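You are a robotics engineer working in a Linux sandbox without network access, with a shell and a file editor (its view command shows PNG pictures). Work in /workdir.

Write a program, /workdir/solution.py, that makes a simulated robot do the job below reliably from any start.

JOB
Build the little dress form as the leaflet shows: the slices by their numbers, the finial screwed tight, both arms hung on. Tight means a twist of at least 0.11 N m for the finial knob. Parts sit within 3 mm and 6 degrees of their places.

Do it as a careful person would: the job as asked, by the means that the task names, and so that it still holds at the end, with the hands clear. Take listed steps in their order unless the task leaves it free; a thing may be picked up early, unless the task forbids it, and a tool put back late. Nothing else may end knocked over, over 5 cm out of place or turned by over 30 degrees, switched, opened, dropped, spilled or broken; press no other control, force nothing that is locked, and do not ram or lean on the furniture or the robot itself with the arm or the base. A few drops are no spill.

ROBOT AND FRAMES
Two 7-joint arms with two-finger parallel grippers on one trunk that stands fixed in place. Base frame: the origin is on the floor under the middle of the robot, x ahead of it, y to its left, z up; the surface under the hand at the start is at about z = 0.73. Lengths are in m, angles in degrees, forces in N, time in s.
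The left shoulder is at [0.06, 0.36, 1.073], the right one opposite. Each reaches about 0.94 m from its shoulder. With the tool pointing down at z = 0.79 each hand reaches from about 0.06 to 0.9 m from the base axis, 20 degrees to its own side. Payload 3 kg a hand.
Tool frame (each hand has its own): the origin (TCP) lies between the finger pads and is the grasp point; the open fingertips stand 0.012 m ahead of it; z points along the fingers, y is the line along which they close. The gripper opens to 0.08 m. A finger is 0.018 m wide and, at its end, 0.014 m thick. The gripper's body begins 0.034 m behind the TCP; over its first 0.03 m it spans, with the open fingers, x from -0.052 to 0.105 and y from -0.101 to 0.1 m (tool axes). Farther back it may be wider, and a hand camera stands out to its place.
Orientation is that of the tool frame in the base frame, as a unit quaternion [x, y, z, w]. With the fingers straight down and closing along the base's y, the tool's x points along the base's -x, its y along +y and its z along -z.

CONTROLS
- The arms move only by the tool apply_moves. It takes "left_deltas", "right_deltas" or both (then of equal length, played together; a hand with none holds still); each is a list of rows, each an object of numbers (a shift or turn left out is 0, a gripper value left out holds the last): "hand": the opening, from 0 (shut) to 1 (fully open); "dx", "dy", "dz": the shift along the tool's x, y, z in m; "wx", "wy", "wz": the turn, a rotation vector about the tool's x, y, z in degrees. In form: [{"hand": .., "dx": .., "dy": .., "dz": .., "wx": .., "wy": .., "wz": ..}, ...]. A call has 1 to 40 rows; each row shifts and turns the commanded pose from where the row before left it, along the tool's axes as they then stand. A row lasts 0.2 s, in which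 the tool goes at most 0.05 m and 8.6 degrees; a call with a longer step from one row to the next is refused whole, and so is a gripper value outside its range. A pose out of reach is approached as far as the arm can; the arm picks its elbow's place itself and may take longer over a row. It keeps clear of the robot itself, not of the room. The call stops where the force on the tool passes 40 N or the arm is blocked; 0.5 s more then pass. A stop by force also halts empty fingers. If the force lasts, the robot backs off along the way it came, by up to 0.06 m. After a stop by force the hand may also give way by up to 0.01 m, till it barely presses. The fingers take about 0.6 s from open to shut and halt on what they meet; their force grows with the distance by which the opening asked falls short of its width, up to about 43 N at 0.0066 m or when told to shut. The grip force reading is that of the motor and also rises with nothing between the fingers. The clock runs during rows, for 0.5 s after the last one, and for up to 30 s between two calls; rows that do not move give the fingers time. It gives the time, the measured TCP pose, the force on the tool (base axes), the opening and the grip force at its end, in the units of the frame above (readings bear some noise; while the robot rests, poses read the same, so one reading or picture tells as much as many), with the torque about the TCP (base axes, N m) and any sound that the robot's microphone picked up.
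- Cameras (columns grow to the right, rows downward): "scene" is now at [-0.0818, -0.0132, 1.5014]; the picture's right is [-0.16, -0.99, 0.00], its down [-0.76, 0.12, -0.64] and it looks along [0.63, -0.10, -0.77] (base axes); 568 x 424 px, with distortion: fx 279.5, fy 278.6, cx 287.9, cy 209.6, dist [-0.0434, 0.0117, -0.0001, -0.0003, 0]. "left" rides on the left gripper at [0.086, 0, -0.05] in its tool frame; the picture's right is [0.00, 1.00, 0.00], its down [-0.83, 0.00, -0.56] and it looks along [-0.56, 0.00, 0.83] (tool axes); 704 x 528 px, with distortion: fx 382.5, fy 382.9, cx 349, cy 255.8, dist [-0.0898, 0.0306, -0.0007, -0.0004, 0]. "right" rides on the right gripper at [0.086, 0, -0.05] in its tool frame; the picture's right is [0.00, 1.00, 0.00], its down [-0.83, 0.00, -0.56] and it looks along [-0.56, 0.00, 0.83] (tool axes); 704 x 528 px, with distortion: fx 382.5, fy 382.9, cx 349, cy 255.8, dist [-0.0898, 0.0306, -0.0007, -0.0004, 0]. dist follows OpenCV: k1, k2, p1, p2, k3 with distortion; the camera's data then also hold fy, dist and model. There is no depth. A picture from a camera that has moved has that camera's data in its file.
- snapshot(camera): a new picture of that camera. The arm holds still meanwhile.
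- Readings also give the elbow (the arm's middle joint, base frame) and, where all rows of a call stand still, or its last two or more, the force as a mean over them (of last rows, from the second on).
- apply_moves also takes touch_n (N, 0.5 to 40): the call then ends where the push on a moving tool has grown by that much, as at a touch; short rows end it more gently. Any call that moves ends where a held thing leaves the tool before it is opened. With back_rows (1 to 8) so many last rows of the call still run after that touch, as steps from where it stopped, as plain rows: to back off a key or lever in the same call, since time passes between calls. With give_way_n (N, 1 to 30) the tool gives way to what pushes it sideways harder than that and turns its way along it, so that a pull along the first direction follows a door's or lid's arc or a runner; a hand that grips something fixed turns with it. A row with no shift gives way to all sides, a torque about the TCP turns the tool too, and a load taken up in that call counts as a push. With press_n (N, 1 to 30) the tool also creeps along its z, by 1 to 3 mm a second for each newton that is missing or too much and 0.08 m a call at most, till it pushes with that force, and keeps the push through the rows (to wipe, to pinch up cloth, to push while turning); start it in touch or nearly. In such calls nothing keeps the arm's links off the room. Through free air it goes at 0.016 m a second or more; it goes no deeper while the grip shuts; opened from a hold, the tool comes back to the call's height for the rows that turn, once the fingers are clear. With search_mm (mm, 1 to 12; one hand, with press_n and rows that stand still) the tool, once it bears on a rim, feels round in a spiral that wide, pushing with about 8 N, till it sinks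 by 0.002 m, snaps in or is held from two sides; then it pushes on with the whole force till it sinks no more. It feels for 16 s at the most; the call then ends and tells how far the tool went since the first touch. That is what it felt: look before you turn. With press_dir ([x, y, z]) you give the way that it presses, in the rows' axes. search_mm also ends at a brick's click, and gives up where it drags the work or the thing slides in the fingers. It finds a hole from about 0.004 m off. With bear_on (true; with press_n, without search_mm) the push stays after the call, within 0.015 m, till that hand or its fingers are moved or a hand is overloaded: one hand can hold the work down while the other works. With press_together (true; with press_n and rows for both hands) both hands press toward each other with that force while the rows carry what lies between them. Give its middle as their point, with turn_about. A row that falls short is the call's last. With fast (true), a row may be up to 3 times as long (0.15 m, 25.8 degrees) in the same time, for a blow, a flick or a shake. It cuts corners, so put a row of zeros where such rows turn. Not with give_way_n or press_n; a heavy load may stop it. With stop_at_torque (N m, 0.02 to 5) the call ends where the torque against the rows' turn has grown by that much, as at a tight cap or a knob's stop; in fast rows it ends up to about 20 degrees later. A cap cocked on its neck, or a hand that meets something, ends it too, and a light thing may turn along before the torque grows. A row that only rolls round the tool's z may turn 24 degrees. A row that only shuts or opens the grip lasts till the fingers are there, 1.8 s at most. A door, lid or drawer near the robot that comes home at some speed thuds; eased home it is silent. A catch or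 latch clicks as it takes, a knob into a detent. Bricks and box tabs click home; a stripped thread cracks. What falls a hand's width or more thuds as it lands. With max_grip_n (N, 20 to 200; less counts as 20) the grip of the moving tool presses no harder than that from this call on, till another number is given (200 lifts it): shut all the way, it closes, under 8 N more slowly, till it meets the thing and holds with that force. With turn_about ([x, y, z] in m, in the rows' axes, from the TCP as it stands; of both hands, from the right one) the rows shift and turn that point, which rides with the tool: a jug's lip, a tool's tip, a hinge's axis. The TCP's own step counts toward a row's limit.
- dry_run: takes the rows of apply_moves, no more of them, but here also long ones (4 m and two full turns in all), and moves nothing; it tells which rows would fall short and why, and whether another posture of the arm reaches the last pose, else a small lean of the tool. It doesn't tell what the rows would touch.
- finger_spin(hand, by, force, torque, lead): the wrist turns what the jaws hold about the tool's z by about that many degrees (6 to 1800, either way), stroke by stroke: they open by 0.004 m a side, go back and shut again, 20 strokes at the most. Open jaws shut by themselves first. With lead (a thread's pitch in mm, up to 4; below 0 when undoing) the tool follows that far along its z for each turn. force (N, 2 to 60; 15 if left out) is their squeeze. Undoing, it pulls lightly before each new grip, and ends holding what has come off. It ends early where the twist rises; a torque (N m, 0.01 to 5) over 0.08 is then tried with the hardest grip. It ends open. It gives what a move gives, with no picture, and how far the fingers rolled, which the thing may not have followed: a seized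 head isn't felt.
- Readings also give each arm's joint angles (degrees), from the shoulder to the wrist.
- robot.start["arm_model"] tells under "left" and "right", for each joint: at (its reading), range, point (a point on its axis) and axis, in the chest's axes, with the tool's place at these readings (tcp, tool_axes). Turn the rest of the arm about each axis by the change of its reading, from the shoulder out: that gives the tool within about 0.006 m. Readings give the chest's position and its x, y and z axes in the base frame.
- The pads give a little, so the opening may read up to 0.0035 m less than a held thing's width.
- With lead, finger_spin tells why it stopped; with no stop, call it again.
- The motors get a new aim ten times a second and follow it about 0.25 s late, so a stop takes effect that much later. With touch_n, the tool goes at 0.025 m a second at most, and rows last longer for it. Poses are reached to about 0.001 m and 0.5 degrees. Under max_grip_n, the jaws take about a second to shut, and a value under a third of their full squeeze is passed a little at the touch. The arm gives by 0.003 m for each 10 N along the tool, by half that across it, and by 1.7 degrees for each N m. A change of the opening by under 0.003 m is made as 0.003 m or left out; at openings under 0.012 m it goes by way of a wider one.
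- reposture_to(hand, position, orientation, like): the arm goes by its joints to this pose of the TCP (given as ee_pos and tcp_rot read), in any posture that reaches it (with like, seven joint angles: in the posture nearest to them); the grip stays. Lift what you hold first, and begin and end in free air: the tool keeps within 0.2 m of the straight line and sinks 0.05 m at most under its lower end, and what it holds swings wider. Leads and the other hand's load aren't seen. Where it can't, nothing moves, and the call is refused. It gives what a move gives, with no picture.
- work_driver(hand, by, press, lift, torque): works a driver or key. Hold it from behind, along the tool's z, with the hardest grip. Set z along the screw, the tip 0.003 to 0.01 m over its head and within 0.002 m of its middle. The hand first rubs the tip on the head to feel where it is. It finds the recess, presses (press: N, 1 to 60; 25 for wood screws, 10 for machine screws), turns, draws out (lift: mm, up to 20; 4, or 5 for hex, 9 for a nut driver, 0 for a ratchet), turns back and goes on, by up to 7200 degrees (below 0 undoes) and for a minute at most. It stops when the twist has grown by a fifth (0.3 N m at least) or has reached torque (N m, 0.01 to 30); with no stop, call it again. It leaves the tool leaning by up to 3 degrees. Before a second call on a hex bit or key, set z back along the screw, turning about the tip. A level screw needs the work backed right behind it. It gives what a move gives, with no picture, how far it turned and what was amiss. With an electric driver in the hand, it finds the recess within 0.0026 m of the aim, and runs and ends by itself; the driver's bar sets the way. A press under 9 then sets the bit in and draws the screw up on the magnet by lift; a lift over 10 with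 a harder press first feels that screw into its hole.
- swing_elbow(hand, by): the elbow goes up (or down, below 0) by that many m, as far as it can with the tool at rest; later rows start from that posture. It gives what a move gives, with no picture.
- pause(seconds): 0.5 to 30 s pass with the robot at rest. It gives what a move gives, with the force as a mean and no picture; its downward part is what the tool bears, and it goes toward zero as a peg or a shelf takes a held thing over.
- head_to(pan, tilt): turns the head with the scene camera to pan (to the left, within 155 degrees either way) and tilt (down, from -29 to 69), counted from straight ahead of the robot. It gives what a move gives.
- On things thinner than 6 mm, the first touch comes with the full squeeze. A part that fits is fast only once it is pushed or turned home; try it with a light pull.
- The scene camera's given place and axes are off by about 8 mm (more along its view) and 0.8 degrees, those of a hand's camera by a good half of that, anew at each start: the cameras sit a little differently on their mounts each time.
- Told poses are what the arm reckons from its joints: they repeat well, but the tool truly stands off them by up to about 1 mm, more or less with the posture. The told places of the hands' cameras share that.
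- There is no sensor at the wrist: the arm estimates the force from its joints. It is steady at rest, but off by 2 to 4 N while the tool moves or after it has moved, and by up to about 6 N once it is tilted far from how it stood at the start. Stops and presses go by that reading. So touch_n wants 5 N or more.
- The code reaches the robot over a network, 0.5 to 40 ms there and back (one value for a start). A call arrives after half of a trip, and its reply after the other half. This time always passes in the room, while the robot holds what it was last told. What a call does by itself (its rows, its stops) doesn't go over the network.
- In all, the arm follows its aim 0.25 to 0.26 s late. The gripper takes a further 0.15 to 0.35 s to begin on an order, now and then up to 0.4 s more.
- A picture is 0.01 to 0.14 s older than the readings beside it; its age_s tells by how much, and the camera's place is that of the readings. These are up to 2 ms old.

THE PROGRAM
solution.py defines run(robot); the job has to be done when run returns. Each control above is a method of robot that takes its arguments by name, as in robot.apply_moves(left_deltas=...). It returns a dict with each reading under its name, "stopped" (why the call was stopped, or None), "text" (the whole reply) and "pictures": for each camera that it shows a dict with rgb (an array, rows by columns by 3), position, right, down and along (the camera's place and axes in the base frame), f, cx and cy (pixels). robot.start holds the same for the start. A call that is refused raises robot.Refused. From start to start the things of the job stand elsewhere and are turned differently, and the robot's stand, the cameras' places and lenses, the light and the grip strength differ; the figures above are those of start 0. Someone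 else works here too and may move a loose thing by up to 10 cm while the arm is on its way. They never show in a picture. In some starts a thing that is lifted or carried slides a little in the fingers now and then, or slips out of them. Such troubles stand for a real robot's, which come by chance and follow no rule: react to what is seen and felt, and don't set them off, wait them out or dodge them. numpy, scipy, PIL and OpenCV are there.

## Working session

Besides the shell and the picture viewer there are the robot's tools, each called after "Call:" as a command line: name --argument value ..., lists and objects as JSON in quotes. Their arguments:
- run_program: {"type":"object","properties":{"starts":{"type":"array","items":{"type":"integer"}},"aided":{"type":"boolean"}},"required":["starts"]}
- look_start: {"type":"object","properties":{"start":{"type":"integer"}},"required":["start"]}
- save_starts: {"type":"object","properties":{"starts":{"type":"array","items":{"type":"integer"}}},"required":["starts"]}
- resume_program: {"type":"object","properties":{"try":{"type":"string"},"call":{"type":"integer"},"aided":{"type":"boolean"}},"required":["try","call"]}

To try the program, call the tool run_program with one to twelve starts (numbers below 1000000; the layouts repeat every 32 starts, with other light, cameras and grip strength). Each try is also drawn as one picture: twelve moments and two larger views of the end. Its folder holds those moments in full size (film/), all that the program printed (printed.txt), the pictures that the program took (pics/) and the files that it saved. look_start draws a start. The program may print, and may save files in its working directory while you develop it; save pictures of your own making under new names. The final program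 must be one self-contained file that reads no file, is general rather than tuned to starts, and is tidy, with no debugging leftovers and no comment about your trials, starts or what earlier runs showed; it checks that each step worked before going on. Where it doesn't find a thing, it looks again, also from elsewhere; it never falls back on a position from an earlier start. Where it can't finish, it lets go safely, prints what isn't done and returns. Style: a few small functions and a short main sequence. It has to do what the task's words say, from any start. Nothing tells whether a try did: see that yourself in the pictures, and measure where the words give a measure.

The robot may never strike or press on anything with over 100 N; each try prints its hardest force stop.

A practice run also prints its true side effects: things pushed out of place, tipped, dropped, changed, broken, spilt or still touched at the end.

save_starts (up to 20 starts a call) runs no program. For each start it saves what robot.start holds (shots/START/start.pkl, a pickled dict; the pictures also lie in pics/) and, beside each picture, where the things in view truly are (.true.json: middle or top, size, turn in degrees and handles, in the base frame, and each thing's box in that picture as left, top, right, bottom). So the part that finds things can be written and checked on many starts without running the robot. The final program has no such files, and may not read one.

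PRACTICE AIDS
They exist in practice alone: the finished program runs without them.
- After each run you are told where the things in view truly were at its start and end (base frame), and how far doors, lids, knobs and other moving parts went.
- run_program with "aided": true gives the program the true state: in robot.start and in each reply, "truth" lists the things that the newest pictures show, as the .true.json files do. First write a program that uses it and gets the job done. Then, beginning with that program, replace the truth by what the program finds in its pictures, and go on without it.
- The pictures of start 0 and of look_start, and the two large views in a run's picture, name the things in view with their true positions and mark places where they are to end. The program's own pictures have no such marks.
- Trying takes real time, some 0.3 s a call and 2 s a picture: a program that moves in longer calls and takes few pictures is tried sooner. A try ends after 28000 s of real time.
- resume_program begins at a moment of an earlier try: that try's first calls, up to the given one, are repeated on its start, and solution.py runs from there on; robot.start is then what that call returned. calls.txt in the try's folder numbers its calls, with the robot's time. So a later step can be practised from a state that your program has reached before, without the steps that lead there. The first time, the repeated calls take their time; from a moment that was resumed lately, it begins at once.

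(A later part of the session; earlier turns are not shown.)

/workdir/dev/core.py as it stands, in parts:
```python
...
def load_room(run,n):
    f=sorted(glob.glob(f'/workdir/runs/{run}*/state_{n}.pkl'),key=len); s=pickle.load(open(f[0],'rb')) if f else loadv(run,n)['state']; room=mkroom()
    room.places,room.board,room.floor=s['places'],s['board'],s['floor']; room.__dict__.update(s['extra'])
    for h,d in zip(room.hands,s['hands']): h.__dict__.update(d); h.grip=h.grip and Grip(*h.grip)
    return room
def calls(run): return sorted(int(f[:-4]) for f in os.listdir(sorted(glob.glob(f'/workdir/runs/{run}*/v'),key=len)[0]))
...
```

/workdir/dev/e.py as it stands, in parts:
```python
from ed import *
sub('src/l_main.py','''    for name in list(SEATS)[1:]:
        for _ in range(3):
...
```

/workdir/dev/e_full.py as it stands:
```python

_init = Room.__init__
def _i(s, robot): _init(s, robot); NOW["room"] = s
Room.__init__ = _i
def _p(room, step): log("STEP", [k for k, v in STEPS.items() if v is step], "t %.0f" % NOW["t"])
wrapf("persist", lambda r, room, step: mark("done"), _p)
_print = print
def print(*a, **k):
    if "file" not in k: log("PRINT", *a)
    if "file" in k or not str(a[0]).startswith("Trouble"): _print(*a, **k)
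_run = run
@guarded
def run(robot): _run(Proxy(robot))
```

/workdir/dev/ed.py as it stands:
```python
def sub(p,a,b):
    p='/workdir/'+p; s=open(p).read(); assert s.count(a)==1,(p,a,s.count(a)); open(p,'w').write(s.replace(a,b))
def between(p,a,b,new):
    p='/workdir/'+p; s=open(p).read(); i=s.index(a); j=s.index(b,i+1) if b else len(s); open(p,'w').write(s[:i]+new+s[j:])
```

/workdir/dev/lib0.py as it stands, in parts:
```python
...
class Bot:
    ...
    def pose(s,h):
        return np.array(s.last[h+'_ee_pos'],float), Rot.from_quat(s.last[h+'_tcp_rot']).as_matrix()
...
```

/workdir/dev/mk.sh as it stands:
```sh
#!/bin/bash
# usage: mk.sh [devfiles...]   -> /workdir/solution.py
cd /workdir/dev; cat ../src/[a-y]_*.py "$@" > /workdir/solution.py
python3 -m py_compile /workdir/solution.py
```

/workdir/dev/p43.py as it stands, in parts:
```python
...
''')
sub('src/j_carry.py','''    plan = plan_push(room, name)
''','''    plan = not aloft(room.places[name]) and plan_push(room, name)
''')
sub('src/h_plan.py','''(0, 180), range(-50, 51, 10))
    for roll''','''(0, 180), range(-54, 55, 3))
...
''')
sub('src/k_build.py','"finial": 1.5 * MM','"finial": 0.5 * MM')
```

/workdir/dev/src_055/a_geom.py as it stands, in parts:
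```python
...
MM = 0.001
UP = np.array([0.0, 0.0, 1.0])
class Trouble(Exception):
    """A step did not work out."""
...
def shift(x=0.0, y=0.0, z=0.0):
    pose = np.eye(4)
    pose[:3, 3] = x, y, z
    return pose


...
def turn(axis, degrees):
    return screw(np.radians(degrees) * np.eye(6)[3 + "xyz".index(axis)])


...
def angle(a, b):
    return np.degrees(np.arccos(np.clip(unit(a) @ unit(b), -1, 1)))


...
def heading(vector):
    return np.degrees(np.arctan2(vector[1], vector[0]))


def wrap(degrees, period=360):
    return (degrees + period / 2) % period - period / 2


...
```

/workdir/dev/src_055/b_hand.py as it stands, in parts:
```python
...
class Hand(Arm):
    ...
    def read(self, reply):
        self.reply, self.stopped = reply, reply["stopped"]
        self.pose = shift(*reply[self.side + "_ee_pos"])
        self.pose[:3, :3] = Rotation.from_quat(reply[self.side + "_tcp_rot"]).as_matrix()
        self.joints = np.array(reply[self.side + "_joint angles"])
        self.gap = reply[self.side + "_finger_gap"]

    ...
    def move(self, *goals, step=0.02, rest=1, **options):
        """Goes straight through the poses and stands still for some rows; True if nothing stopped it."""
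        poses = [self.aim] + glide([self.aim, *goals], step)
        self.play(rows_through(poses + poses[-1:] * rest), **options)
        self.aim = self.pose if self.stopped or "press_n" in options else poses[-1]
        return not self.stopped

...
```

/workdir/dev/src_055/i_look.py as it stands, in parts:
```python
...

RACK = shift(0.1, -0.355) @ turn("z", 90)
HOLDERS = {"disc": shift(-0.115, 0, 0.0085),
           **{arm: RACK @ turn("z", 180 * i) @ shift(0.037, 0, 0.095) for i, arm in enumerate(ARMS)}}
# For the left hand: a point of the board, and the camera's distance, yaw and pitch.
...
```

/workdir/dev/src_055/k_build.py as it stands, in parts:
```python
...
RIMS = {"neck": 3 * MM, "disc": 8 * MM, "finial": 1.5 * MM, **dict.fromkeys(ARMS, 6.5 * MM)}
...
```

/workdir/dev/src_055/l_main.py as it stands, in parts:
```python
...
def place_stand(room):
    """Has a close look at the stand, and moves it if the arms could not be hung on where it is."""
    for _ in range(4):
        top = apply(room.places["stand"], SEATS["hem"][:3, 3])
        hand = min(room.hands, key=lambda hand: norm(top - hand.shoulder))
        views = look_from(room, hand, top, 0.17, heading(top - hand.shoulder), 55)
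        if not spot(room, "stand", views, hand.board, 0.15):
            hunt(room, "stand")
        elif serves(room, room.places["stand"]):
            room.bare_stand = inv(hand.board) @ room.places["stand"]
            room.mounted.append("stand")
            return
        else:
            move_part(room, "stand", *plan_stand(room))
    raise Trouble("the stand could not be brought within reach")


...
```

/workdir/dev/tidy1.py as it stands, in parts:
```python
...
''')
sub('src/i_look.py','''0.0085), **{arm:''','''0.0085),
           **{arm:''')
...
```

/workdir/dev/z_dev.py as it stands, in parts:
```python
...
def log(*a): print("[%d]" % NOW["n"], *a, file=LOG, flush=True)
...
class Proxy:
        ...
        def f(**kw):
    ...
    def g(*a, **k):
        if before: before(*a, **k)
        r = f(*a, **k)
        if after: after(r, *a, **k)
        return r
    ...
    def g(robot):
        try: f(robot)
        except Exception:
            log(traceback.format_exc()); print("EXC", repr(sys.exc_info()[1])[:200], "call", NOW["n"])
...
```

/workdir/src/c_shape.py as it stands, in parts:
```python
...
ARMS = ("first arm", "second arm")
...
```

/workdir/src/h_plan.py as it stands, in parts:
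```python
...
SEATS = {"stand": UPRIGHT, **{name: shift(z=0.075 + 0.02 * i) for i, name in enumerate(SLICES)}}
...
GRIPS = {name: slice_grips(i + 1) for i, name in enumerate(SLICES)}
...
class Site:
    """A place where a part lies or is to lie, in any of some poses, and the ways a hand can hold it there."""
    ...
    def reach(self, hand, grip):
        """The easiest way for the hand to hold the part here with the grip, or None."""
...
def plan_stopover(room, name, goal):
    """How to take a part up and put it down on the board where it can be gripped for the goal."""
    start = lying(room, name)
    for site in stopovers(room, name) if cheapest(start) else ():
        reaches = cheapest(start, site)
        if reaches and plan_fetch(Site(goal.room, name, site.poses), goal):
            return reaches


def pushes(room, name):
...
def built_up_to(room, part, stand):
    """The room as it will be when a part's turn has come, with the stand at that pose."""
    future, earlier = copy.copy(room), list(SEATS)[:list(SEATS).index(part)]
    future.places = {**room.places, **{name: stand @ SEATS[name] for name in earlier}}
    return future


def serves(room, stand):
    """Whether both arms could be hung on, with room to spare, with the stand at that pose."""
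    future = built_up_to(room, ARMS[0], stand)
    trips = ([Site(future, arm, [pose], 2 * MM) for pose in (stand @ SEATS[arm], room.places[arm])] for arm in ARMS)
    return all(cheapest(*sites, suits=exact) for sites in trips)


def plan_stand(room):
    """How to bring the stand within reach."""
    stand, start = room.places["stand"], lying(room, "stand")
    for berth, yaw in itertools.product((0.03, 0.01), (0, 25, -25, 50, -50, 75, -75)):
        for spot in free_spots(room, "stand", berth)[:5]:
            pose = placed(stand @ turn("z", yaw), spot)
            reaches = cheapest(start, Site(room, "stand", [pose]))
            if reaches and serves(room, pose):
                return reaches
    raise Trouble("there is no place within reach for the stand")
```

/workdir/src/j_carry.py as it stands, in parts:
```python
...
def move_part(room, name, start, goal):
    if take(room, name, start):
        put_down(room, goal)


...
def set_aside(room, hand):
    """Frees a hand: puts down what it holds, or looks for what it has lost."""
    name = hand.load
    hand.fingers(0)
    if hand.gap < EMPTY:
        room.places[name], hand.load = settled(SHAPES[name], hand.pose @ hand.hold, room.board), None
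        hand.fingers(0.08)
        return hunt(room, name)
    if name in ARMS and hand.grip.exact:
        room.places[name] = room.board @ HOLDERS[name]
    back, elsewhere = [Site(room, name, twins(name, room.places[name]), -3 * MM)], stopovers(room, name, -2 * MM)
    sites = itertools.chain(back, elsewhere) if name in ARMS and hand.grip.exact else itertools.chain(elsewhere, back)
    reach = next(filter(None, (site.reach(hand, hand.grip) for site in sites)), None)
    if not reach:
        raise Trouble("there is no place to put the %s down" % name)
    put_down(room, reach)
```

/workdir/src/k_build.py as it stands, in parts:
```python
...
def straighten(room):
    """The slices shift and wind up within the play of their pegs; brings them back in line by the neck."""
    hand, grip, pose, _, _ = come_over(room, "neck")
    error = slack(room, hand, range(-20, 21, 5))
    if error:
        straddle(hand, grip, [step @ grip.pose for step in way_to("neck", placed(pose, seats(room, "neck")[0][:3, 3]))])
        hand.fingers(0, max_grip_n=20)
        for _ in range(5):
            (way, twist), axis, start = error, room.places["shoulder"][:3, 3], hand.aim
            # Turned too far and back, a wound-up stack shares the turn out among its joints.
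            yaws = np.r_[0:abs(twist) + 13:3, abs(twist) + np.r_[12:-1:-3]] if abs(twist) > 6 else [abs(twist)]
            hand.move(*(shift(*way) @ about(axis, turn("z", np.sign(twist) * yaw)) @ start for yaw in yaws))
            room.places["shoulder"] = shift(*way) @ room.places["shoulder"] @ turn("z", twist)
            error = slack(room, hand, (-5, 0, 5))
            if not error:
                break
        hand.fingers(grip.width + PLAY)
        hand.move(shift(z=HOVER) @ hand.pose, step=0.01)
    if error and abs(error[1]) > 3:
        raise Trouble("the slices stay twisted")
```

```bash
cd /workdir/dev; cat > p44.py <<'EOF'
from ed import *
sub('src/k_build.py','np.r_[0:abs(twist) + 13:3, abs(twist) + np.r_[12:-1:-3]]','np.r_[0:abs(twist) + 18:3, abs(twist) + np.r_[18:-1:-3]]')
sub('src/i_look.py','''RACK = shift(0.1, -0.355) @ turn("z", 90)
''','''RACK, SAG = shift(0.1, -0.355) @ turn("z", 90), turn("y", 3.7)
''')
sub('src/i_look.py','''shift(0.037, 0, 0.095) for i''','''shift(0.037, 0, 0.095) @ SAG for i''')
sub('src/j_carry.py','''        room.places[name] = room.board @ HOLDERS[name]
''','''        room.places[name] = room.board @ HOLDERS[name] @ inv(SAG)
''')
EOF
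python3 p44.py; cat > t113.py <<'EOF'
from core import *
import re
# serves() at the surveyed and final stand poses, with the sagging arms
for run in sorted(glob.glob('/workdir/runs/055_*'))+sorted(glob.glob('/workdir/runs/053_*')):
    r=os.path.basename(run); S=sorted(int(f.split('_')[-1][:-4]) for f in glob.glob(run+'/state_*.pkl')); out=[]
    for n in S[:2]:
        room=load_room(r,n)
        for a in ARMS: room.places[a]=room.board@HOLDERS[a]
        t0=time.time(); ok=serves(room,room.places['stand']); t1=time.time()
        fut=built_up_to(room,ARMS[0],room.places['stand']); cnt=[]
        for a in ARMS:
            A,B=Site(fut,a,[room.places['stand']@SEATS[a]]),Site(fut,a,[room.places[a]])
            cnt.append(sum(bool(A.reach(h,g) and B.reach(h,g)) for h in room.hands for g in GRIPS[a] if g.exact))
        out.append('%s %s %.1fs'%(ok,cnt,t1-t0))
        if n==S[0] and not ok:
            t0=time.time()
            try: p=plan_stand(room); out.append('plan %s %.1fs'%((p[1].pose[:2,3]-room.places['stand'][:2,3]).round(2),time.time()-t0))
            except Trouble as e: out.append('NOPLAN')
    print(r,*out,sep=' | ',flush=True)
EOF
timeout 570 python3 t113.py
```

```text
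055_start160 | True [6, 20] 3.2s | True [6, 20] 3.0s
055_start161 | True [19, 20] 3.6s | True [20, 20] 2.5s
055_start162 | False [10, 0] 2.0s | plan [-0.05 -0.01] 3.6s | True [8, 20] 3.5s
055_start163 | False [0, 20] 0.5s | plan [-0.03  0.02] 5.0s | True [12, 20] 2.7s
055_start164 | True [4, 2] 2.1s | True [16, 4] 2.2s
055_start165 | False [24, 0] 2.8s | plan [-0.06 -0.08] 22.0s | True [24, 8] 2.6s
055_start166 | False [48, 0] 2.7s | plan [-0.11 -0.14] 17.3s | True [9, 18] 4.2s
055_start167 | False [0, 20] 1.9s | plan [0.01 0.04] 6.0s | False [0, 20] 1.9s
055_start168 | False [9, 0] 1.9s | plan [-0.08  0.01] 4.3s | True [6, 5] 2.3s
055_start169 | False [6, 0] 0.8s | plan [-0.1  -0.06] 33.3s | True [5, 20] 2.7s
055_start170 | False [0, 20] 0.9s | plan [-0.07 -0.02] 3.1s | True [9, 20] 3.3s
055_start171 | True [30, 20] 3.9s | True [30, 20] 2.6s
053_start124 | False [0, 12] 0.5s | plan [-0.11 -0.03] 7.3s | True [4, 20] 2.6s
053_start125 | False [27, 0] 3.3s | plan [ 0.   -0.01] 3.7s | True [43, 5] 3.2s
053_start126 | False [0, 20] 0.2s | plan [-0.06 -0.02] 2.7s | True [8, 20] 2.5s
053_start127 | True [12, 1] 2.0s | True [13, 5] 2.4s
053_start128 | True [6, 20] 3.4s | True [6, 20] 3.3s
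053_start129 | True [21, 20] 4.1s | True [21, 20] 4.0s
053_start130 | False [10, 0] 2.2s | plan [-0.05 -0.01] 3.1s | True [8, 20] 3.2s
053_start131 | False [0, 20] 0.6s | plan [-0.03  0.02] 4.4s | True [11, 20] 2.9s
053_start132 | True [5, 2] 2.1s | True [16, 4] 1.7s
053_start133 | False [24, 0] 2.2s | plan [-0.05 -0.08] 25.5s | True [24, 8] 2.6s
053_start144 | True [24, 20] 2.8s | True [24, 20] 2.1s
053_start152 | False [2, 14] 1.2s | plan [-0.01  0.17] 2.0s | True [24, 8] 2.4s
```

```bash
cd /workdir/dev; cat > p45.py <<'EOF'
from ed import *
between('src/h_plan.py','def serves(room, stand):','def plan_stand','''def serves(room, stand, choice):
    """Whether, with the stand at that pose, there is a choice of so many grips to hang on each arm with."""
    def grips(arm):
        sites = [Site(future, arm, [pose], 2 * MM) for pose in (stand @ SEATS[arm], room.places[arm])]
        return (grip for hand, grip in itertools.product(room.hands, filter(exact, GRIPS[arm]))
                if all(site.reach(hand, grip) for site in sites))

    future = built_up_to(room, ARMS[0], stand)
    return all(len(list(itertools.islice(grips(arm), choice))) == choice for arm in ARMS)


''')
sub('src/h_plan.py','serves(room, pose):','serves(room, pose, 5):')
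sub('src/l_main.py','serves(room, room.places["stand"]):','serves(room, room.places["stand"], 3):')
EOF
python3 p45.py; cat > t113.py <<'EOF'
from core import *
import re
R={}
for run in sorted(glob.glob('/workdir/runs/0[45]*')):
    if len(glob.glob(run+'/state_*.pkl'))>3 and os.path.exists(run+'/v') and min(calls(os.path.basename(run)))<20: R[int(run.split('start')[1])%32]=run
for k in sorted(R)[int(sys.argv[1])::2]:
    run=R[k]; r=os.path.basename(run); S=sorted(int(f.split('_')[-1][:-4]) for f in glob.glob(run+'/state_*.pkl')); out=[]
    room=load_room(r,S[0])
    for a in ARMS: room.places[a]=room.board@HOLDERS[a]
    t0=time.time(); ok=serves(room,room.places['stand'],3); out.append('%s %.1fs'%(ok,time.time()-t0))
    if not ok:
        t0=time.time()
        try: p=plan_stand(room); out.append('plan %s yaw %.0f %.1fs'%((p[1].pose[:2,3]-room.places['stand'][:2,3]).round(2),wrap(heading(p[1].pose[:3,0])-heading(room.places['stand'][:3,0])),time.time()-t0))
        except Trouble as e: out.append('NOPLAN')
    print(k,r,*out,sep=' | ',flush=True)
EOF
(timeout 570 python3 t113.py 0 > o1.txt 2>&1 &  timeout 570 python3 t113.py 1 > o2.txt 2>&1; wait); cat o1.txt o2.txt | sort -n
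```

```text
0 | 055_start160 | True 2.1s
1 | 055_start161 | True 2.0s
2 | 055_start162 | False 1.4s | plan [-0.05 -0.01] yaw 0 2.3s
3 | 055_start163 | False 0.7s | plan [0. 0.] yaw 25 4.4s
4 | 055_start164 | False 1.2s | NOPLAN
5 | 055_start165 | False 1.5s | plan [-0.04 -0.03] yaw 50 31.8s
6 | 055_start166 | False 1.0s | plan [-0.  0.] yaw 50 23.9s
7 | 055_start167 | False 1.6s | plan [0.02 0.07] yaw 25 13.0s
8 | 055_start168 | False 1.7s | plan [-0.08  0.01] yaw -25 21.4s
9 | 055_start169 | False 0.6s | plan [-0.1   0.01] yaw 50 79.4s
10 | 055_start170 | False 0.9s | plan [-0.07 -0.02] yaw 25 10.5s
11 | 055_start171 | True 1.1s
13 | 046_start45 | False 1.8s | plan [-0. -0.] yaw 25 12.6s
15 | 049_start47 | True 1.7s
16 | 053_start144 | True 1.2s
17 | 052_start113 | True 1.5s
18 | 052_start114 | True 1.5s
19 | 052_start115 | True 1.5s
20 | 052_start116 | True 1.5s
21 | 052_start117 | False 1.6s | plan [-0.05  0.  ] yaw 25 11.0s
22 | 052_start118 | True 1.0s
23 | 052_start119 | False 0.6s | plan [-0.03 -0.09] yaw -25 17.9s
24 | 053_start152 | False 1.6s | plan [-0.01  0.17] yaw 0 1.8s
25 | 052_start121 | False 2.0s | plan [0.04 0.04] yaw -25 23.9s
26 | 052_start122 | True 1.1s
27 | 052_start123 | True 1.7s
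28 | 053_start124 | False 0.5s | plan [-0.21  0.09] yaw 50 50.8s
29 | 053_start125 | False 1.2s | plan [-0.03 -0.03] yaw 0 6.7s
30 | 053_start126 | False 0.3s | plan [-0.06 -0.02] yaw -25 9.2s
31 | 053_start127 | False 1.2s | plan [-0.04 -0.  ] yaw 0 4.7s
```

```bash
cd /workdir/dev; cat > p46.py <<'EOF'
from ed import *
sub('src/h_plan.py','serves(room, pose, 5):','serves(room, pose, choice):')
sub('src/h_plan.py','''def plan_stand(room):
    """How to bring the stand within reach."""''','''def plan_stand(room, choice):
    """How to bring the stand within reach, if there is a way."""''')
sub('src/h_plan.py','''                return reaches
    raise Trouble("there is no place within reach for the stand")
''','''                return reaches
''')
sub('src/l_main.py','serves(room, room.places["stand"], 3):','serves(room, room.places["stand"], choice):')
sub('src/l_main.py','''    for _ in range(4):
        top =''','''    for choice in (3, 2, 1, 1, 1):
        top =''')
sub('src/l_main.py','''        else:
            move_part(room, "stand", *plan_stand(room))
''','''        elif reaches := plan_stand(room, choice + 1):
            move_part(room, "stand", *reaches)
''')
EOF
python3 p46.py; python3 --version; python3 - <<'EOF'
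import re
s=open('t113.py').read()
s=s[:s.index("    if not ok:")]+'''    for c in (4,3,2):
        if ok: break
        t0=time.time(); p=plan_stand(room,c)
        if p: out.append('plan%d %s yaw %.0f %.1fs'%(c,(p[1].pose[:2,3]-room.places['stand'][:2,3]).round(2),wrap(heading(p[1].pose[:3,0])-heading(room.places['stand'][:3,0])),time.time()-t0)); break
        ok=serves(room,room.places['stand'],max(1,c-2)); out.append('NOPLAN %.0fs, then %s'%(time.time()-t0,ok))
    print(k,r,*out,sep=' | ',flush=True)
'''
s=s.replace("glob.glob('/workdir/runs/0[45]*')","glob.glob('/workdir/runs/0[345]*')")
open('t113.py','w').write(s)
EOF
(timeout 570 python3 t113.py 0 > o1.txt 2>&1 &  timeout 570 python3 t113.py 1 > o2.txt 2>&1; wait); cat o1.txt o2.txt | sort -n | grep -v "True [0-9.]*s$"
```

```text
Python 3.13.15
2 | 055_start162 | False 1.6s | plan4 [-0.05 -0.01] yaw 0 2.0s
3 | 055_start163 | False 0.6s | plan4 [0. 0.] yaw 25 4.4s
4 | 055_start164 | False 1.1s | plan4 [-0.02  0.04] yaw 25 8.4s
5 | 055_start165 | False 1.1s | plan4 [-0.04 -0.03] yaw 50 27.2s
6 | 055_start166 | False 1.0s | plan4 [-0.11 -0.14] yaw 0 7.3s
7 | 055_start167 | False 1.6s | plan4 [0.01 0.04] yaw 0 4.8s
8 | 055_start168 | False 1.7s | plan4 [-0.11 -0.01] yaw 0 6.4s
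9 | 055_start169 | False 0.7s | plan4 [-0.1   0.01] yaw 50 80.3s
10 | 055_start170 | False 1.1s | plan4 [-0.07 -0.02] yaw 25 10.0s
12 | 039_start12 | False 0.1s | plan4 [-0.12  0.15] yaw -25 9.4s
13 | 046_start45 | False 1.7s | plan4 [-0.04 -0.01] yaw 0 6.3s
21 | 052_start117 | False 1.7s | plan4 [-0.05  0.  ] yaw 25 10.3s
23 | 052_start119 | False 0.7s | plan4 [-0.03 -0.09] yaw -25 14.8s
24 | 053_start152 | False 1.7s | plan4 [-0.01  0.17] yaw 0 1.6s
25 | 052_start121 | False 1.9s | plan4 [0.04 0.04] yaw -25 21.8s
28 | 053_start124 | False 0.4s | plan4 [-0.11 -0.03] yaw 25 5.9s
29 | 053_start125 | False 1.3s | plan4 [-0.03 -0.03] yaw 0 5.3s
30 | 053_start126 | False 0.2s | plan4 [-0.06 -0.02] yaw -25 8.9s
31 | 053_start127 | False 1.2s | plan4 [-0.04 -0.  ] yaw 0 4.3s
```

```bash
cd /workdir/dev; cat > e_force.py <<'EOF'
_po = push_on
def push_on(hand, way):
    if hand.load == "finial":
        hand.move(shift(z=-2 * MM) @ way[2], step=2 * MM, touch_n=6); log("FINIAL0", ((hand.pose - way[2])[:3, 3] * 1e3).round(1), "slant %.0f" % angle(hand.pose[:3, 2], -UP))
        slanted = {"press_dir": (-hand.pose[2, :3]).tolist()} if angle(hand.pose[:3, 2], -UP) > 4 else {}
        hand.move(rest=4, press_n=10, search_mm=2, **slanted); log("FINIAL1", ((hand.pose - way[2])[:3, 3] * 1e3).round(1))
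        return (hand.pose - way[2])[2, 3] <= RIMS[hand.load]
    return _po(hand, way)
EOF
./mk.sh z_dev.py e_full.py e_force.py; awk 'length>120{print FILENAME": "FNR}' ../src/*.py
```

```text
(no output)
```

Call:
run_program --starts '[172,173,174,175,196,197,198,199,201,181,183,185]' --aided true

```text
start 172: the program ran to its end; ended at 1124 s after 618 calls; force stops 0; side effects: none; picture: runs/056_start172/film.png
truly, at the start (base frame, m): dress form stand middle [0.74, -0.031, 0.78], turned -14.0 degrees; hem slice middle [0.814, -0.17, 0.753], turned -147.0 degrees; hip slice middle [0.568, 0.275, 0.753], turned -11.0 degrees; belly slice middle [0.733, -0.371, 0.753], turned -74.0 degrees; waist slice middle [0.804, 0.235, 0.753], turned -110.0 degrees; midriff slice middle [0.661, -0.227, 0.753], turned -163.0 degrees; rib slice middle [0.794, 0.408, 0.753], turned -51.0 degrees; bust slice middle [0.718, 0.233, 0.753], turned -101.0 degrees; shoulder slice middle [0.638, -0.339, 0.754], turned -90.0 degrees; form neck middle [0.852, 0.144, 0.759], turned 68.0 degrees; neck disc middle [0.612, 0.0, 0.749], turned -89.0 degrees; form arm middle [0.835, -0.4, 0.797], turned -89.0 degrees; form arm middle [0.832, -0.3, 0.797], turned 91.0 degrees; finial knob middle [0.565, -0.022, 0.75], turned -43.0 degrees; green work board middle [0.727, 0.003, 0.782], turned -89.0 degrees
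truly, at the end (base frame, m): dress form stand middle [0.625, 0.12, 0.78], turned -40.0 degrees; hem slice middle [0.626, 0.121, 0.828], turned -39.0 degrees; hip slice middle [0.626, 0.121, 0.848], turned -40.0 degrees; belly slice middle [0.626, 0.12, 0.868], turned -40.0 degrees; waist slice middle [0.625, 0.119, 0.888], turned -40.0 degrees; midriff slice middle [0.624, 0.118, 0.907], turned -39.0 degrees; rib slice middle [0.623, 0.117, 0.927], turned -39.0 degrees; bust slice middle [0.622, 0.117, 0.947], turned -39.0 degrees; shoulder slice middle [0.624, 0.12, 0.968], turned -40.0 degrees; form neck middle [0.624, 0.121, 0.993], turned 140.0 degrees; neck disc middle [0.624, 0.12, 1.002], turned -51.0 degrees; form arm middle [0.587, 0.153, 0.936], turned 139.0 degrees; form arm middle [0.662, 0.088, 0.936], turned -40.0 degrees; finial knob middle [0.624, 0.121, 1.019], turned -132.0 degrees
The dress form is built.

start 173: the program ran to its end; ended at 1317 s after 734 calls; force stops 0; side effects: none; picture: runs/056_start173/film.png
truly, at the start (base frame, m): dress form stand middle [0.634, 0.033, 0.78], turned -91.0 degrees; hem slice middle [0.692, -0.161, 0.753], turned 153.0 degrees; hip slice middle [0.432, 0.401, 0.753], turned 142.0 degrees; belly slice middle [0.621, -0.349, 0.753], turned -2.0 degrees; waist slice middle [0.69, 0.306, 0.753], turned 1.0 degrees; midriff slice middle [0.489, -0.22, 0.753], turned -28.0 degrees; rib slice middle [0.632, 0.436, 0.753], turned -57.0 degrees; bust slice middle [0.595, 0.196, 0.753], turned 88.0 degrees; shoulder slice middle [0.488, -0.348, 0.754], turned 80.0 degrees; form neck middle [0.475, 0.207, 0.759], turned -167.0 degrees; neck disc middle [0.469, 0.041, 0.749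], turned -90.0 degrees; form arm middle [0.686, -0.364, 0.797], turned -90.0 degrees; form arm middle [0.685, -0.264, 0.797], turned 90.0 degrees; finial knob middle [0.6, -0.11, 0.75], turned 148.0 degrees; dress form leaflet middle [0.902, -0.021, 0.863], turned -90.0 degrees; green work board middle [0.584, 0.041, 0.782], turned -90.0 degrees
truly, at the end (base frame, m): dress form stand middle [0.634, 0.03, 0.78], turned -67.0 degrees; hem slice middle [0.636, 0.03, 0.828], turned -67.0 degrees; hip slice middle [0.635, 0.03, 0.848], turned -68.0 degrees; belly slice middle [0.635, 0.03, 0.868], turned -68.0 degrees; waist slice middle [0.633, 0.029, 0.888], turned -69.0 degrees; midriff slice middle [0.631, 0.029, 0.908], turned -68.0 degrees; rib slice middle [0.63, 0.028, 0.927], turned -67.0 degrees; bust slice middle [0.631, 0.028, 0.947], turned -67.0 degrees; shoulder slice middle [0.634, 0.029, 0.968], turned -68.0 degrees; form neck middle [0.634, 0.03, 0.993], turned -155.0 degrees; neck disc middle [0.634, 0.03, 1.002], turned -96.0 degrees; form arm middle [0.616, 0.075, 0.936], turned 112.0 degrees; form arm middle [0.653, -0.016, 0.936], turned -68.0 degrees; finial knob middle [0.634, 0.03, 1.019], turned -158.0 degrees
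The dress form is built.

start 174: the program ran to its end; ended at 1138 s after 639 calls; force stops 0; side effects: none; picture: runs/056_start174/film.png
truly, at the start (base frame, m): dress form stand middle [0.615, -0.153, 0.78], turned 75.0 degrees; hem slice middle [0.693, -0.303, 0.753], turned -50.0 degrees; hip slice middle [0.453, 0.23, 0.753], turned -162.0 degrees; belly slice middle [0.528, -0.458, 0.753], turned 88.0 degrees; waist slice middle [0.699, 0.108, 0.753], turned 80.0 degrees; midriff slice middle [0.429, -0.326, 0.753], turned 82.0 degrees; rib slice middle [0.604, 0.232, 0.753], turned 32.0 degrees; bust slice middle [0.57, 0.03, 0.753], turned 108.0 degrees; shoulder slice middle [0.425, -0.488, 0.754], turned 86.0 degrees; form neck middle [0.547, -0.274, 0.759], turned 0.0 degrees; neck disc middle [0.455, -0.11, 0.749], turned -89.0 degrees; form arm middle [0.675, -0.512, 0.797], turned -89.0 degrees; form arm middle [0.673, -0.412, 0.797], turned 91.0 degrees; finial knob middle [0.49, -0.179, 0.75], turned 136.0 degrees; green work board middle [0.57, -0.108, 0.782], turned -89.0 degrees
truly, at the end (base frame, m): dress form stand middle [0.615, -0.153, 0.78], turned 75.0 degrees; hem slice middle [0.614, -0.152, 0.828], turned 75.0 degrees; hip slice middle [0.614, -0.152, 0.848], turned 73.0 degrees; belly slice middle [0.614, -0.152, 0.868], turned 73.0 degrees; waist slice middle [0.616, -0.153, 0.888], turned 74.0 degrees; midriff slice middle [0.618, -0.153, 0.908], turned 74.0 degrees; rib slice middle [0.619, -0.154, 0.927], turned 76.0 degrees; bust slice middle [0.618, -0.154, 0.947], turned 76.0 degrees; shoulder slice middle [0.615, -0.153, 0.968], turned 75.0 degrees; form neck middle [0.614, -0.153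, 0.993], turned -12.0 degrees; neck disc middle [0.615, -0.153, 1.002], turned -89.0 degrees; form arm middle [0.601, -0.2, 0.936], turned -105.0 degrees; form arm middle [0.627, -0.105, 0.936], turned 75.0 degrees; finial knob middle [0.614, -0.153, 1.019], turned 108.0 degrees
The dress form is built.

start 175: the program ran to its end; ended at 1054 s after 616 calls; force stops 0; side effects: none; picture: runs/056_start175/film.png
truly, at the start (base frame, m): dress form stand middle [0.541, -0.047, 0.78], turned 0.0 degrees; hem slice middle [0.64, -0.312, 0.753], turned -15.0 degrees; hip slice middle [0.414, 0.164, 0.753], turned 177.0 degrees; belly slice middle [0.552, -0.477, 0.753], turned -122.0 degrees; waist slice middle [0.661, 0.07, 0.753], turned -53.0 degrees; midriff slice middle [0.455, -0.344, 0.753], turned -130.0 degrees; rib slice middle [0.689, 0.277, 0.752], turned -173.0 degrees; bust slice middle [0.532, 0.091, 0.753], turned -18.0 degrees; shoulder slice middle [0.401, -0.477, 0.754], turned -19.0 degrees; form neck middle [0.656, 0.205, 0.759], turned 16.0 degrees; neck disc middle [0.406, -0.105, 0.749], turned -90.0 degrees; form arm middle [0.623, -0.509, 0.797], turned -90.0 degrees; form arm middle [0.622, -0.409, 0.797], turned 90.0 degrees; finial knob middle [0.368, -0.031, 0.75], turned 25.0 degrees; green work board middle [0.521, -0.104, 0.782], turned -90.0 degrees
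truly, at the end (base frame, m): dress form stand middle [0.541, -0.047, 0.78], turned 0.0 degrees; hem slice middle [0.541, -0.045, 0.828], turned 1.0 degrees; hip slice middle [0.541, -0.045, 0.848], turned -1.0 degrees; belly slice middle [0.54, -0.046, 0.868], turned -1.0 degrees; waist slice middle [0.54, -0.048, 0.888], turned -1.0 degrees; midriff slice middle [0.54, -0.05, 0.908], turned -2.0 degrees; rib slice middle [0.54, -0.051, 0.927], turned -1.0 degrees; bust slice middle [0.541, -0.051, 0.947], turned 0.0 degrees; shoulder slice middle [0.54, -0.048, 0.968], turned -1.0 degrees; form neck middle [0.54, -0.048, 0.993], turned 0.0 degrees; neck disc middle [0.541, -0.048, 1.002], turned -87.0 degrees; form arm middle [0.491, -0.046, 0.936], turned 179.0 degrees; form arm middle [0.59, -0.048, 0.936], turned -1.0 degrees; finial knob middle [0.54, -0.048, 1.019], turned 116.0 degrees
The dress form is built.

start 196: the program ran to its end; ended at 1361 s after 740 calls; force stops 0; side effects: none; picture: runs/056_start196/film.png
truly, at the start (base frame, m): dress form stand middle [0.739, -0.095, 0.78], turned -89.0 degrees; hem slice middle [0.742, -0.254, 0.753], turned 110.0 degrees; hip slice middle [0.618, 0.299, 0.753], turned -99.0 degrees; belly slice middle [0.718, -0.441, 0.753], turned 45.0 degrees; waist slice middle [0.849, 0.062, 0.753], turned 123.0 degrees; midriff slice middle [0.601, -0.284, 0.753], turned 173.0 degrees; rib slice middle [0.722, 0.243, 0.753], turned -52.0 degrees; bust slice middle [0.688, 0.09, 0.753], turned 91.0 degrees; shoulder slice middle [0.582, -0.419, 0.754], turned 23.0 degrees; form neck middle [0.776, 0.144, 0.759], turned -52.0 degrees; neck disc middle [0.6, -0.061, 0.749], turned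 -89.0 degrees; form arm middle [0.825, -0.461, 0.797], turned -89.0 degrees; form arm middle [0.822, -0.361, 0.797], turned 91.0 degrees; finial knob middle [0.595, 0.16, 0.75], turned 88.0 degrees; green work board middle [0.715, -0.058, 0.782], turned -89.0 degrees
truly, at the end (base frame, m): dress form stand middle [0.715, -0.058, 0.78], turned -64.0 degrees; hem slice middle [0.716, -0.057, 0.828], turned -62.0 degrees; hip slice middle [0.717, -0.057, 0.848], turned -63.0 degrees; belly slice middle [0.716, -0.057, 0.868], turned -63.0 degrees; waist slice middle [0.715, -0.058, 0.888], turned -62.0 degrees; midriff slice middle [0.713, -0.06, 0.907], turned -60.0 degrees; rib slice middle [0.712, -0.06, 0.927], turned -61.0 degrees; bust slice middle [0.712, -0.06, 0.947], turned -62.0 degrees; shoulder slice middle [0.715, -0.058, 0.968], turned -62.0 degrees; form neck middle [0.716, -0.058, 0.993], turned 118.0 degrees; neck disc middle [0.715, -0.057, 1.002], turned -96.0 degrees; form arm middle [0.693, -0.014, 0.936], turned 118.0 degrees; form arm middle [0.739, -0.102, 0.936], turned -62.0 degrees; finial knob middle [0.716, -0.058, 1.019], turned 110.0 degrees
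The dress form is built.

start 197: the program ran to its end; ended at 1306 s after 712 calls; force stops 0; side effects: none; picture: runs/056_start197/film.png
truly, at the start (base frame, m): dress form stand middle [0.685, 0.09, 0.78], turned -116.0 degrees; hem slice middle [0.709, -0.159, 0.753], turned -83.0 degrees; hip slice middle [0.525, 0.443, 0.753], turned 72.0 degrees; belly slice middle [0.606, -0.332, 0.753], turned -68.0 degrees; waist slice middle [0.711, 0.24, 0.753], turned 92.0 degrees; midriff slice middle [0.54, -0.215, 0.753], turned -42.0 degrees; rib slice middle [0.772, 0.487, 0.752], turned 106.0 degrees; bust slice middle [0.611, 0.306, 0.753], turned -68.0 degrees; shoulder slice middle [0.483, -0.334, 0.754], turned -132.0 degrees; form neck middle [0.487, 0.119, 0.759], turned -69.0 degrees; neck disc middle [0.506, 0.045, 0.749], turned -91.0 degrees; form arm middle [0.713, -0.364, 0.797], turned -91.0 degrees; form arm middle [0.715, -0.265, 0.797], turned 89.0 degrees; finial knob middle [0.638, -0.106, 0.75], turned 11.0 degrees; green work board middle [0.621, 0.042, 0.782], turned -91.0 degrees
truly, at the end (base frame, m): dress form stand middle [0.642, 0.06, 0.78], turned -67.0 degrees; hem slice middle [0.643, 0.061, 0.828], turned -66.0 degrees; hip slice middle [0.643, 0.061, 0.848], turned -68.0 degrees; belly slice middle [0.643, 0.06, 0.868], turned -68.0 degrees; waist slice middle [0.641, 0.06, 0.888], turned -68.0 degrees; midriff slice middle [0.639, 0.059, 0.908], turned -67.0 degrees; rib slice middle [0.638, 0.059, 0.927], turned -66.0 degrees; bust slice middle [0.638, 0.059, 0.947], turned -66.0 degrees; shoulder slice middle [0.641, 0.061, 0.968], turned -66.0 degrees; form neck middle [0.642, 0.061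, 0.993], turned -67.0 degrees; neck disc middle [0.642, 0.061, 1.002], turned -96.0 degrees; form arm middle [0.622, 0.106, 0.936], turned 114.0 degrees; form arm middle [0.662, 0.016, 0.936], turned -66.0 degrees; finial knob middle [0.642, 0.061, 1.019], turned 155.0 degrees
The dress form is built.

start 198: the program ran to its end; ended at 1380 s after 804 calls; force stops 0; side effects: none; picture: runs/056_start198/film.png
truly, at the start (base frame, m): dress form stand middle [0.593, 0.116, 0.78], turned -95.0 degrees; hem slice middle [0.626, -0.034, 0.753], turned -65.0 degrees; hip slice middle [0.488, 0.511, 0.753], turned 96.0 degrees; belly slice middle [0.543, -0.224, 0.753], turned 99.0 degrees; waist slice middle [0.709, 0.295, 0.753], turned 13.0 degrees; midriff slice middle [0.437, -0.169, 0.753], turned -177.0 degrees; rib slice middle [0.744, 0.464, 0.753], turned -85.0 degrees; bust slice middle [0.601, 0.34, 0.753], turned 102.0 degrees; shoulder slice middle [0.447, -0.286, 0.754], turned -118.0 degrees; form neck middle [0.581, 0.433, 0.759], turned 53.0 degrees; neck disc middle [0.456, 0.103, 0.749], turned -91.0 degrees; form arm middle [0.661, -0.307, 0.797], turned -91.0 degrees; form arm middle [0.663, -0.207, 0.797], turned 89.0 degrees; finial knob middle [0.707, 0.163, 0.75], turned 102.0 degrees; green work board middle [0.571, 0.1, 0.782], turned -91.0 degrees
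truly, at the end (base frame, m): dress form stand middle [0.477, -0.028, 0.78], turned -94.0 degrees; hem slice middle [0.479, -0.028, 0.828], turned -94.0 degrees; hip slice middle [0.479, -0.028, 0.848], turned -95.0 degrees; belly slice middle [0.478, -0.027, 0.868], turned -95.0 degrees; waist slice middle [0.476, -0.027, 0.888], turned -95.0 degrees; midriff slice middle [0.474, -0.027, 0.907], turned -94.0 degrees; rib slice middle [0.473, -0.028, 0.927], turned -92.0 degrees; bust slice middle [0.473, -0.027, 0.947], turned -92.0 degrees; shoulder slice middle [0.476, -0.027, 0.968], turned -93.0 degrees; form neck middle [0.477, -0.027, 0.993], turned -5.0 degrees; neck disc middle [0.477, -0.027, 1.002], turned -111.0 degrees; form arm middle [0.48, 0.022, 0.936], turned 86.0 degrees; form arm middle [0.474, -0.076, 0.936], turned -93.0 degrees; finial knob middle [0.477, -0.027, 1.019], turned 92.0 degrees
The dress form is built.

start 199: the program ran to its end; ended at 1137 s after 620 calls; force stops 0; side effects: none; picture: runs/056_start199/film.png
truly, at the start (base frame, m): dress form stand middle [0.568, -0.068, 0.78], turned -96.0 degrees; hem slice middle [0.705, -0.105, 0.753], turned -12.0 degrees; hip slice middle [0.458, 0.322, 0.753], turned 6.0 degrees; belly slice middle [0.57, -0.373, 0.753], turned -1.0 degrees; waist slice middle [0.704, 0.221, 0.753], turned -54.0 degrees; midriff slice middle [0.519, -0.234, 0.753], turned -168.0 degrees; rib slice middle [0.729, 0.445, 0.753], turned 40.0 degrees; bust slice middle [0.563, 0.277, 0.753], turned -101.0 degrees; shoulder slice middle [0.429, -0.348, 0.754], turned 146.0 degrees; form neck middle [0.438, -0.126, 0.759], turned -146.0 degrees; neck disc middle [0.458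, 0.02, 0.749], turned -89.0 degrees; form arm middle [0.679, -0.381, 0.797], turned -89.0 degrees; form arm middle [0.677, -0.282, 0.797], turned 91.0 degrees; finial knob middle [0.489, 0.104, 0.75], turned -179.0 degrees; green work board middle [0.573, 0.022, 0.782], turned -89.0 degrees; dress form leaflet middle [0.905, 0.001, 0.863], turned -94.0 degrees
truly, at the end (base frame, m): dress form stand middle [0.573, -0.029, 0.78], turned -96.0 degrees; hem slice middle [0.574, -0.029, 0.828], turned -96.0 degrees; hip slice middle [0.574, -0.029, 0.848], turned -97.0 degrees; belly slice middle [0.574, -0.028, 0.868], turned -98.0 degrees; waist slice middle [0.571, -0.028, 0.888], turned -97.0 degrees; midriff slice middle [0.569, -0.028, 0.908], turned -97.0 degrees; rib slice middle [0.568, -0.028, 0.927], turned -96.0 degrees; bust slice middle [0.568, -0.028, 0.947], turned -95.0 degrees; shoulder slice middle [0.572, -0.029, 0.968], turned -97.0 degrees; form neck middle [0.572, -0.029, 0.993], turned -97.0 degrees; neck disc middle [0.572, -0.029, 1.002], turned -111.0 degrees; form arm middle [0.578, 0.021, 0.936], turned 83.0 degrees; form arm middle [0.566, -0.078, 0.936], turned -97.0 degrees; finial knob middle [0.572, -0.029, 1.019], turned 161.0 degrees
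The dress form is built.

start 201: the program ran to its end; ended at 1172 s after 625 calls; force stops 0; side effects: none; picture: runs/056_start201/film.png
truly, at the start (base frame, m): dress form stand middle [0.8, 0.03, 0.78], turned -111.0 degrees; hem slice middle [0.772, -0.166, 0.753], turned -6.0 degrees; hip slice middle [0.595, 0.391, 0.753], turned 162.0 degrees; belly slice middle [0.674, -0.342, 0.753], turned 64.0 degrees; waist slice middle [0.838, 0.287, 0.753], turned 52.0 degrees; midriff slice middle [0.596, -0.17, 0.753], turned -97.0 degrees; rib slice middle [0.767, 0.445, 0.753], turned -24.0 degrees; bust slice middle [0.739, 0.307, 0.753], turned 1.0 degrees; shoulder slice middle [0.57, -0.32, 0.754], turned 52.0 degrees; form neck middle [0.738, 0.244, 0.759], turned 146.0 degrees; neck disc middle [0.61, 0.04, 0.749], turned -90.0 degrees; form arm middle [0.825, -0.365, 0.797], turned -90.0 degrees; form arm middle [0.825, -0.265, 0.797], turned 90.0 degrees; finial knob middle [0.735, 0.16, 0.75], turned -162.0 degrees; green work board middle [0.725, 0.04, 0.782], turned -90.0 degrees
truly, at the end (base frame, m): dress form stand middle [0.727, 0.0, 0.78], turned -60.0 degrees; hem slice middle [0.728, 0.001, 0.828], turned -60.0 degrees; hip slice middle [0.728, 0.001, 0.848], turned -61.0 degrees; belly slice middle [0.728, 0.0, 0.868], turned -62.0 degrees; waist slice middle [0.727, -0.001, 0.888], turned -61.0 degrees; midriff slice middle [0.725, -0.002, 0.908], turned -60.0 degrees; rib slice middle [0.724, -0.002, 0.927], turned -59.0 degrees; bust slice middle [0.724, -0.002, 0.947], turned -59.0 degrees; shoulder slice middle [0.727, 0.0, 0.968], turned -61.0 degrees; form neck middle [0.727, 0.0, 0.993],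 turned 117.0 degrees; neck disc middle [0.727, 0.0, 1.002], turned -90.0 degrees; form arm middle [0.703, 0.043, 0.936], turned 119.0 degrees; form arm middle [0.751, -0.043, 0.936], turned -61.0 degrees; finial knob middle [0.727, 0.0, 1.019], turned 142.0 degrees
The dress form is built.

start 181: the program ran to its end; ended at 1338 s after 698 calls; force stops 0; side effects: none; picture: runs/056_start181/film.png
truly, at the start (base frame, m): dress form stand middle [0.692, 0.072, 0.78], turned -93.0 degrees; hem slice middle [0.739, -0.045, 0.753], turned -177.0 degrees; hip slice middle [0.456, 0.404, 0.753], turned -26.0 degrees; belly slice middle [0.652, -0.307, 0.753], turned -162.0 degrees; waist slice middle [0.723, 0.228, 0.753], turned -106.0 degrees; midriff slice middle [0.521, -0.175, 0.753], turned 159.0 degrees; rib slice middle [0.736, 0.465, 0.753], turned -73.0 degrees; bust slice middle [0.588, 0.339, 0.753], turned -117.0 degrees; shoulder slice middle [0.519, -0.318, 0.754], turned -32.0 degrees; form neck middle [0.505, 0.036, 0.759], turned -90.0 degrees; neck disc middle [0.503, 0.081, 0.749], turned -89.0 degrees; form arm middle [0.725, -0.32, 0.797], turned -89.0 degrees; form arm middle [0.723, -0.22, 0.797], turned 91.0 degrees; finial knob middle [0.593, -0.1, 0.75], turned 113.0 degrees; green work board middle [0.618, 0.083, 0.782], turned -89.0 degrees
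truly, at the end (base frame, m): dress form stand middle [0.638, 0.075, 0.78], turned -68.0 degrees; hem slice middle [0.639, 0.076, 0.828], turned -68.0 degrees; hip slice middle [0.639, 0.076, 0.848], turned -69.0 degrees; belly slice middle [0.639, 0.076, 0.868], turned -70.0 degrees; waist slice middle [0.638, 0.075, 0.888], turned -70.0 degrees; midriff slice middle [0.636, 0.075, 0.908], turned -69.0 degrees; rib slice middle [0.635, 0.075, 0.927], turned -68.0 degrees; bust slice middle [0.635, 0.074, 0.947], turned -68.0 degrees; shoulder slice middle [0.638, 0.075, 0.968], turned -69.0 degrees; form neck middle [0.639, 0.076, 0.993], turned 19.0 degrees; neck disc middle [0.639, 0.075, 1.002], turned -99.0 degrees; form arm middle [0.621, 0.122, 0.936], turned 111.0 degrees; form arm middle [0.656, 0.029, 0.936], turned -69.0 degrees; finial knob middle [0.639, 0.076, 1.019], turned -170.0 degrees
The dress form is built.

start 183: the program ran to its end; ended at 1082 s after 611 calls; force stops 0; side effects: none; picture: runs/056_start183/film.png
truly, at the start (base frame, m): dress form stand middle [0.665, 0.165, 0.78], turned 161.0 degrees; hem slice middle [0.709, -0.081, 0.753], turned -135.0 degrees; hip slice middle [0.541, 0.391, 0.753], turned -90.0 degrees; belly slice middle [0.65, -0.277, 0.753], turned 1.0 degrees; waist slice middle [0.757, 0.308, 0.753], turned 64.0 degrees; midriff slice middle [0.485, -0.138, 0.753], turned 73.0 degrees; rib slice middle [0.793, 0.475, 0.753], turned 126.0 degrees; bust slice middle [0.627, 0.331, 0.753], turned -103.0 degrees; shoulder slice middle [0.476, -0.294, 0.754], turned -29.0 degrees; form neck middle [0.482, 0.165, 0.759], turned -133.0 degrees; neck disc middle [0.513, 0.102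, 0.749], turned -91.0 degrees; form arm middle [0.722, -0.306, 0.797], turned -91.0 degrees; form arm middle [0.723, -0.206, 0.797], turned 89.0 degrees; finial knob middle [0.495, 0.019, 0.75], turned -1.0 degrees; green work board middle [0.628, 0.1, 0.782], turned -91.0 degrees
truly, at the end (base frame, m): dress form stand middle [0.637, 0.071, 0.78], turned 136.0 degrees; hem slice middle [0.636, 0.07, 0.828], turned 137.0 degrees; hip slice middle [0.635, 0.07, 0.848], turned 135.0 degrees; belly slice middle [0.636, 0.07, 0.868], turned 135.0 degrees; waist slice middle [0.637, 0.072, 0.888], turned 136.0 degrees; midriff slice middle [0.639, 0.073, 0.908], turned 137.0 degrees; rib slice middle [0.64, 0.074, 0.927], turned 138.0 degrees; bust slice middle [0.64, 0.074, 0.947], turned 137.0 degrees; shoulder slice middle [0.638, 0.071, 0.968], turned 136.0 degrees; form neck middle [0.638, 0.071, 0.993], turned -136.0 degrees; neck disc middle [0.638, 0.071, 1.002], turned -89.0 degrees; form arm middle [0.673, 0.036, 0.936], turned -44.0 degrees; form arm middle [0.602, 0.105, 0.936], turned 136.0 degrees; finial knob middle [0.638, 0.071, 1.019], turned -153.0 degrees
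The dress form is built.

start 185: the program ran to its end; ended at 1237 s after 697 calls; force stops 0; side effects: none; picture: runs/056_start185/film.png
truly, at the start (base frame, m): dress form stand middle [0.576, -0.047, 0.78], turned 173.0 degrees; hem slice middle [0.754, -0.074, 0.753], turned 169.0 degrees; hip slice middle [0.477, 0.401, 0.753], turned -79.0 degrees; belly slice middle [0.652, -0.322, 0.753], turned 20.0 degrees; waist slice middle [0.793, 0.366, 0.751], turned -124.0 degrees; midriff slice middle [0.534, -0.174, 0.753], turned -97.0 degrees; rib slice middle [0.701, 0.463, 0.753], turned 176.0 degrees; bust slice middle [0.607, 0.248, 0.753], turned -141.0 degrees; shoulder slice middle [0.499, -0.26, 0.754], turned 9.0 degrees; form neck middle [0.551, 0.414, 0.759], turned 39.0 degrees; neck disc middle [0.512, 0.055, 0.749], turned -89.0 degrees; form arm middle [0.737, -0.345, 0.797], turned -89.0 degrees; form arm middle [0.734, -0.245, 0.797], turned 91.0 degrees; finial knob middle [0.82, 0.166, 0.741], turned -25.0 degrees; green work board middle [0.627, 0.057, 0.782], turned -89.0 degrees
truly, at the end (base frame, m): dress form stand middle [0.618, -0.003, 0.78], turned 148.0 degrees; hem slice middle [0.617, -0.004, 0.828], turned 148.0 degrees; hip slice middle [0.617, -0.005, 0.848], turned 147.0 degrees; belly slice middle [0.618, -0.004, 0.868], turned 147.0 degrees; waist slice middle [0.619, -0.002, 0.888], turned 146.0 degrees; midriff slice middle [0.62, -0.001, 0.908], turned 147.0 degrees; rib slice middle [0.62, 0.0, 0.927], turned 148.0 degrees; bust slice middle [0.62, 0.0, 0.947], turned 148.0 degrees; shoulder slice middle [0.619, -0.003, 0.968], turned 149.0 degrees; form neck middle [0.618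, -0.003, 0.993], turned -28.0 degrees; neck disc middle [0.618, -0.003, 1.002], turned -89.0 degrees; form arm middle [0.661, -0.029, 0.936], turned -31.0 degrees; form arm middle [0.576, 0.023, 0.936], turned 149.0 degrees; finial knob middle [0.618, -0.003, 1.019], turned -31.0 degrees
The dress form is built.
```

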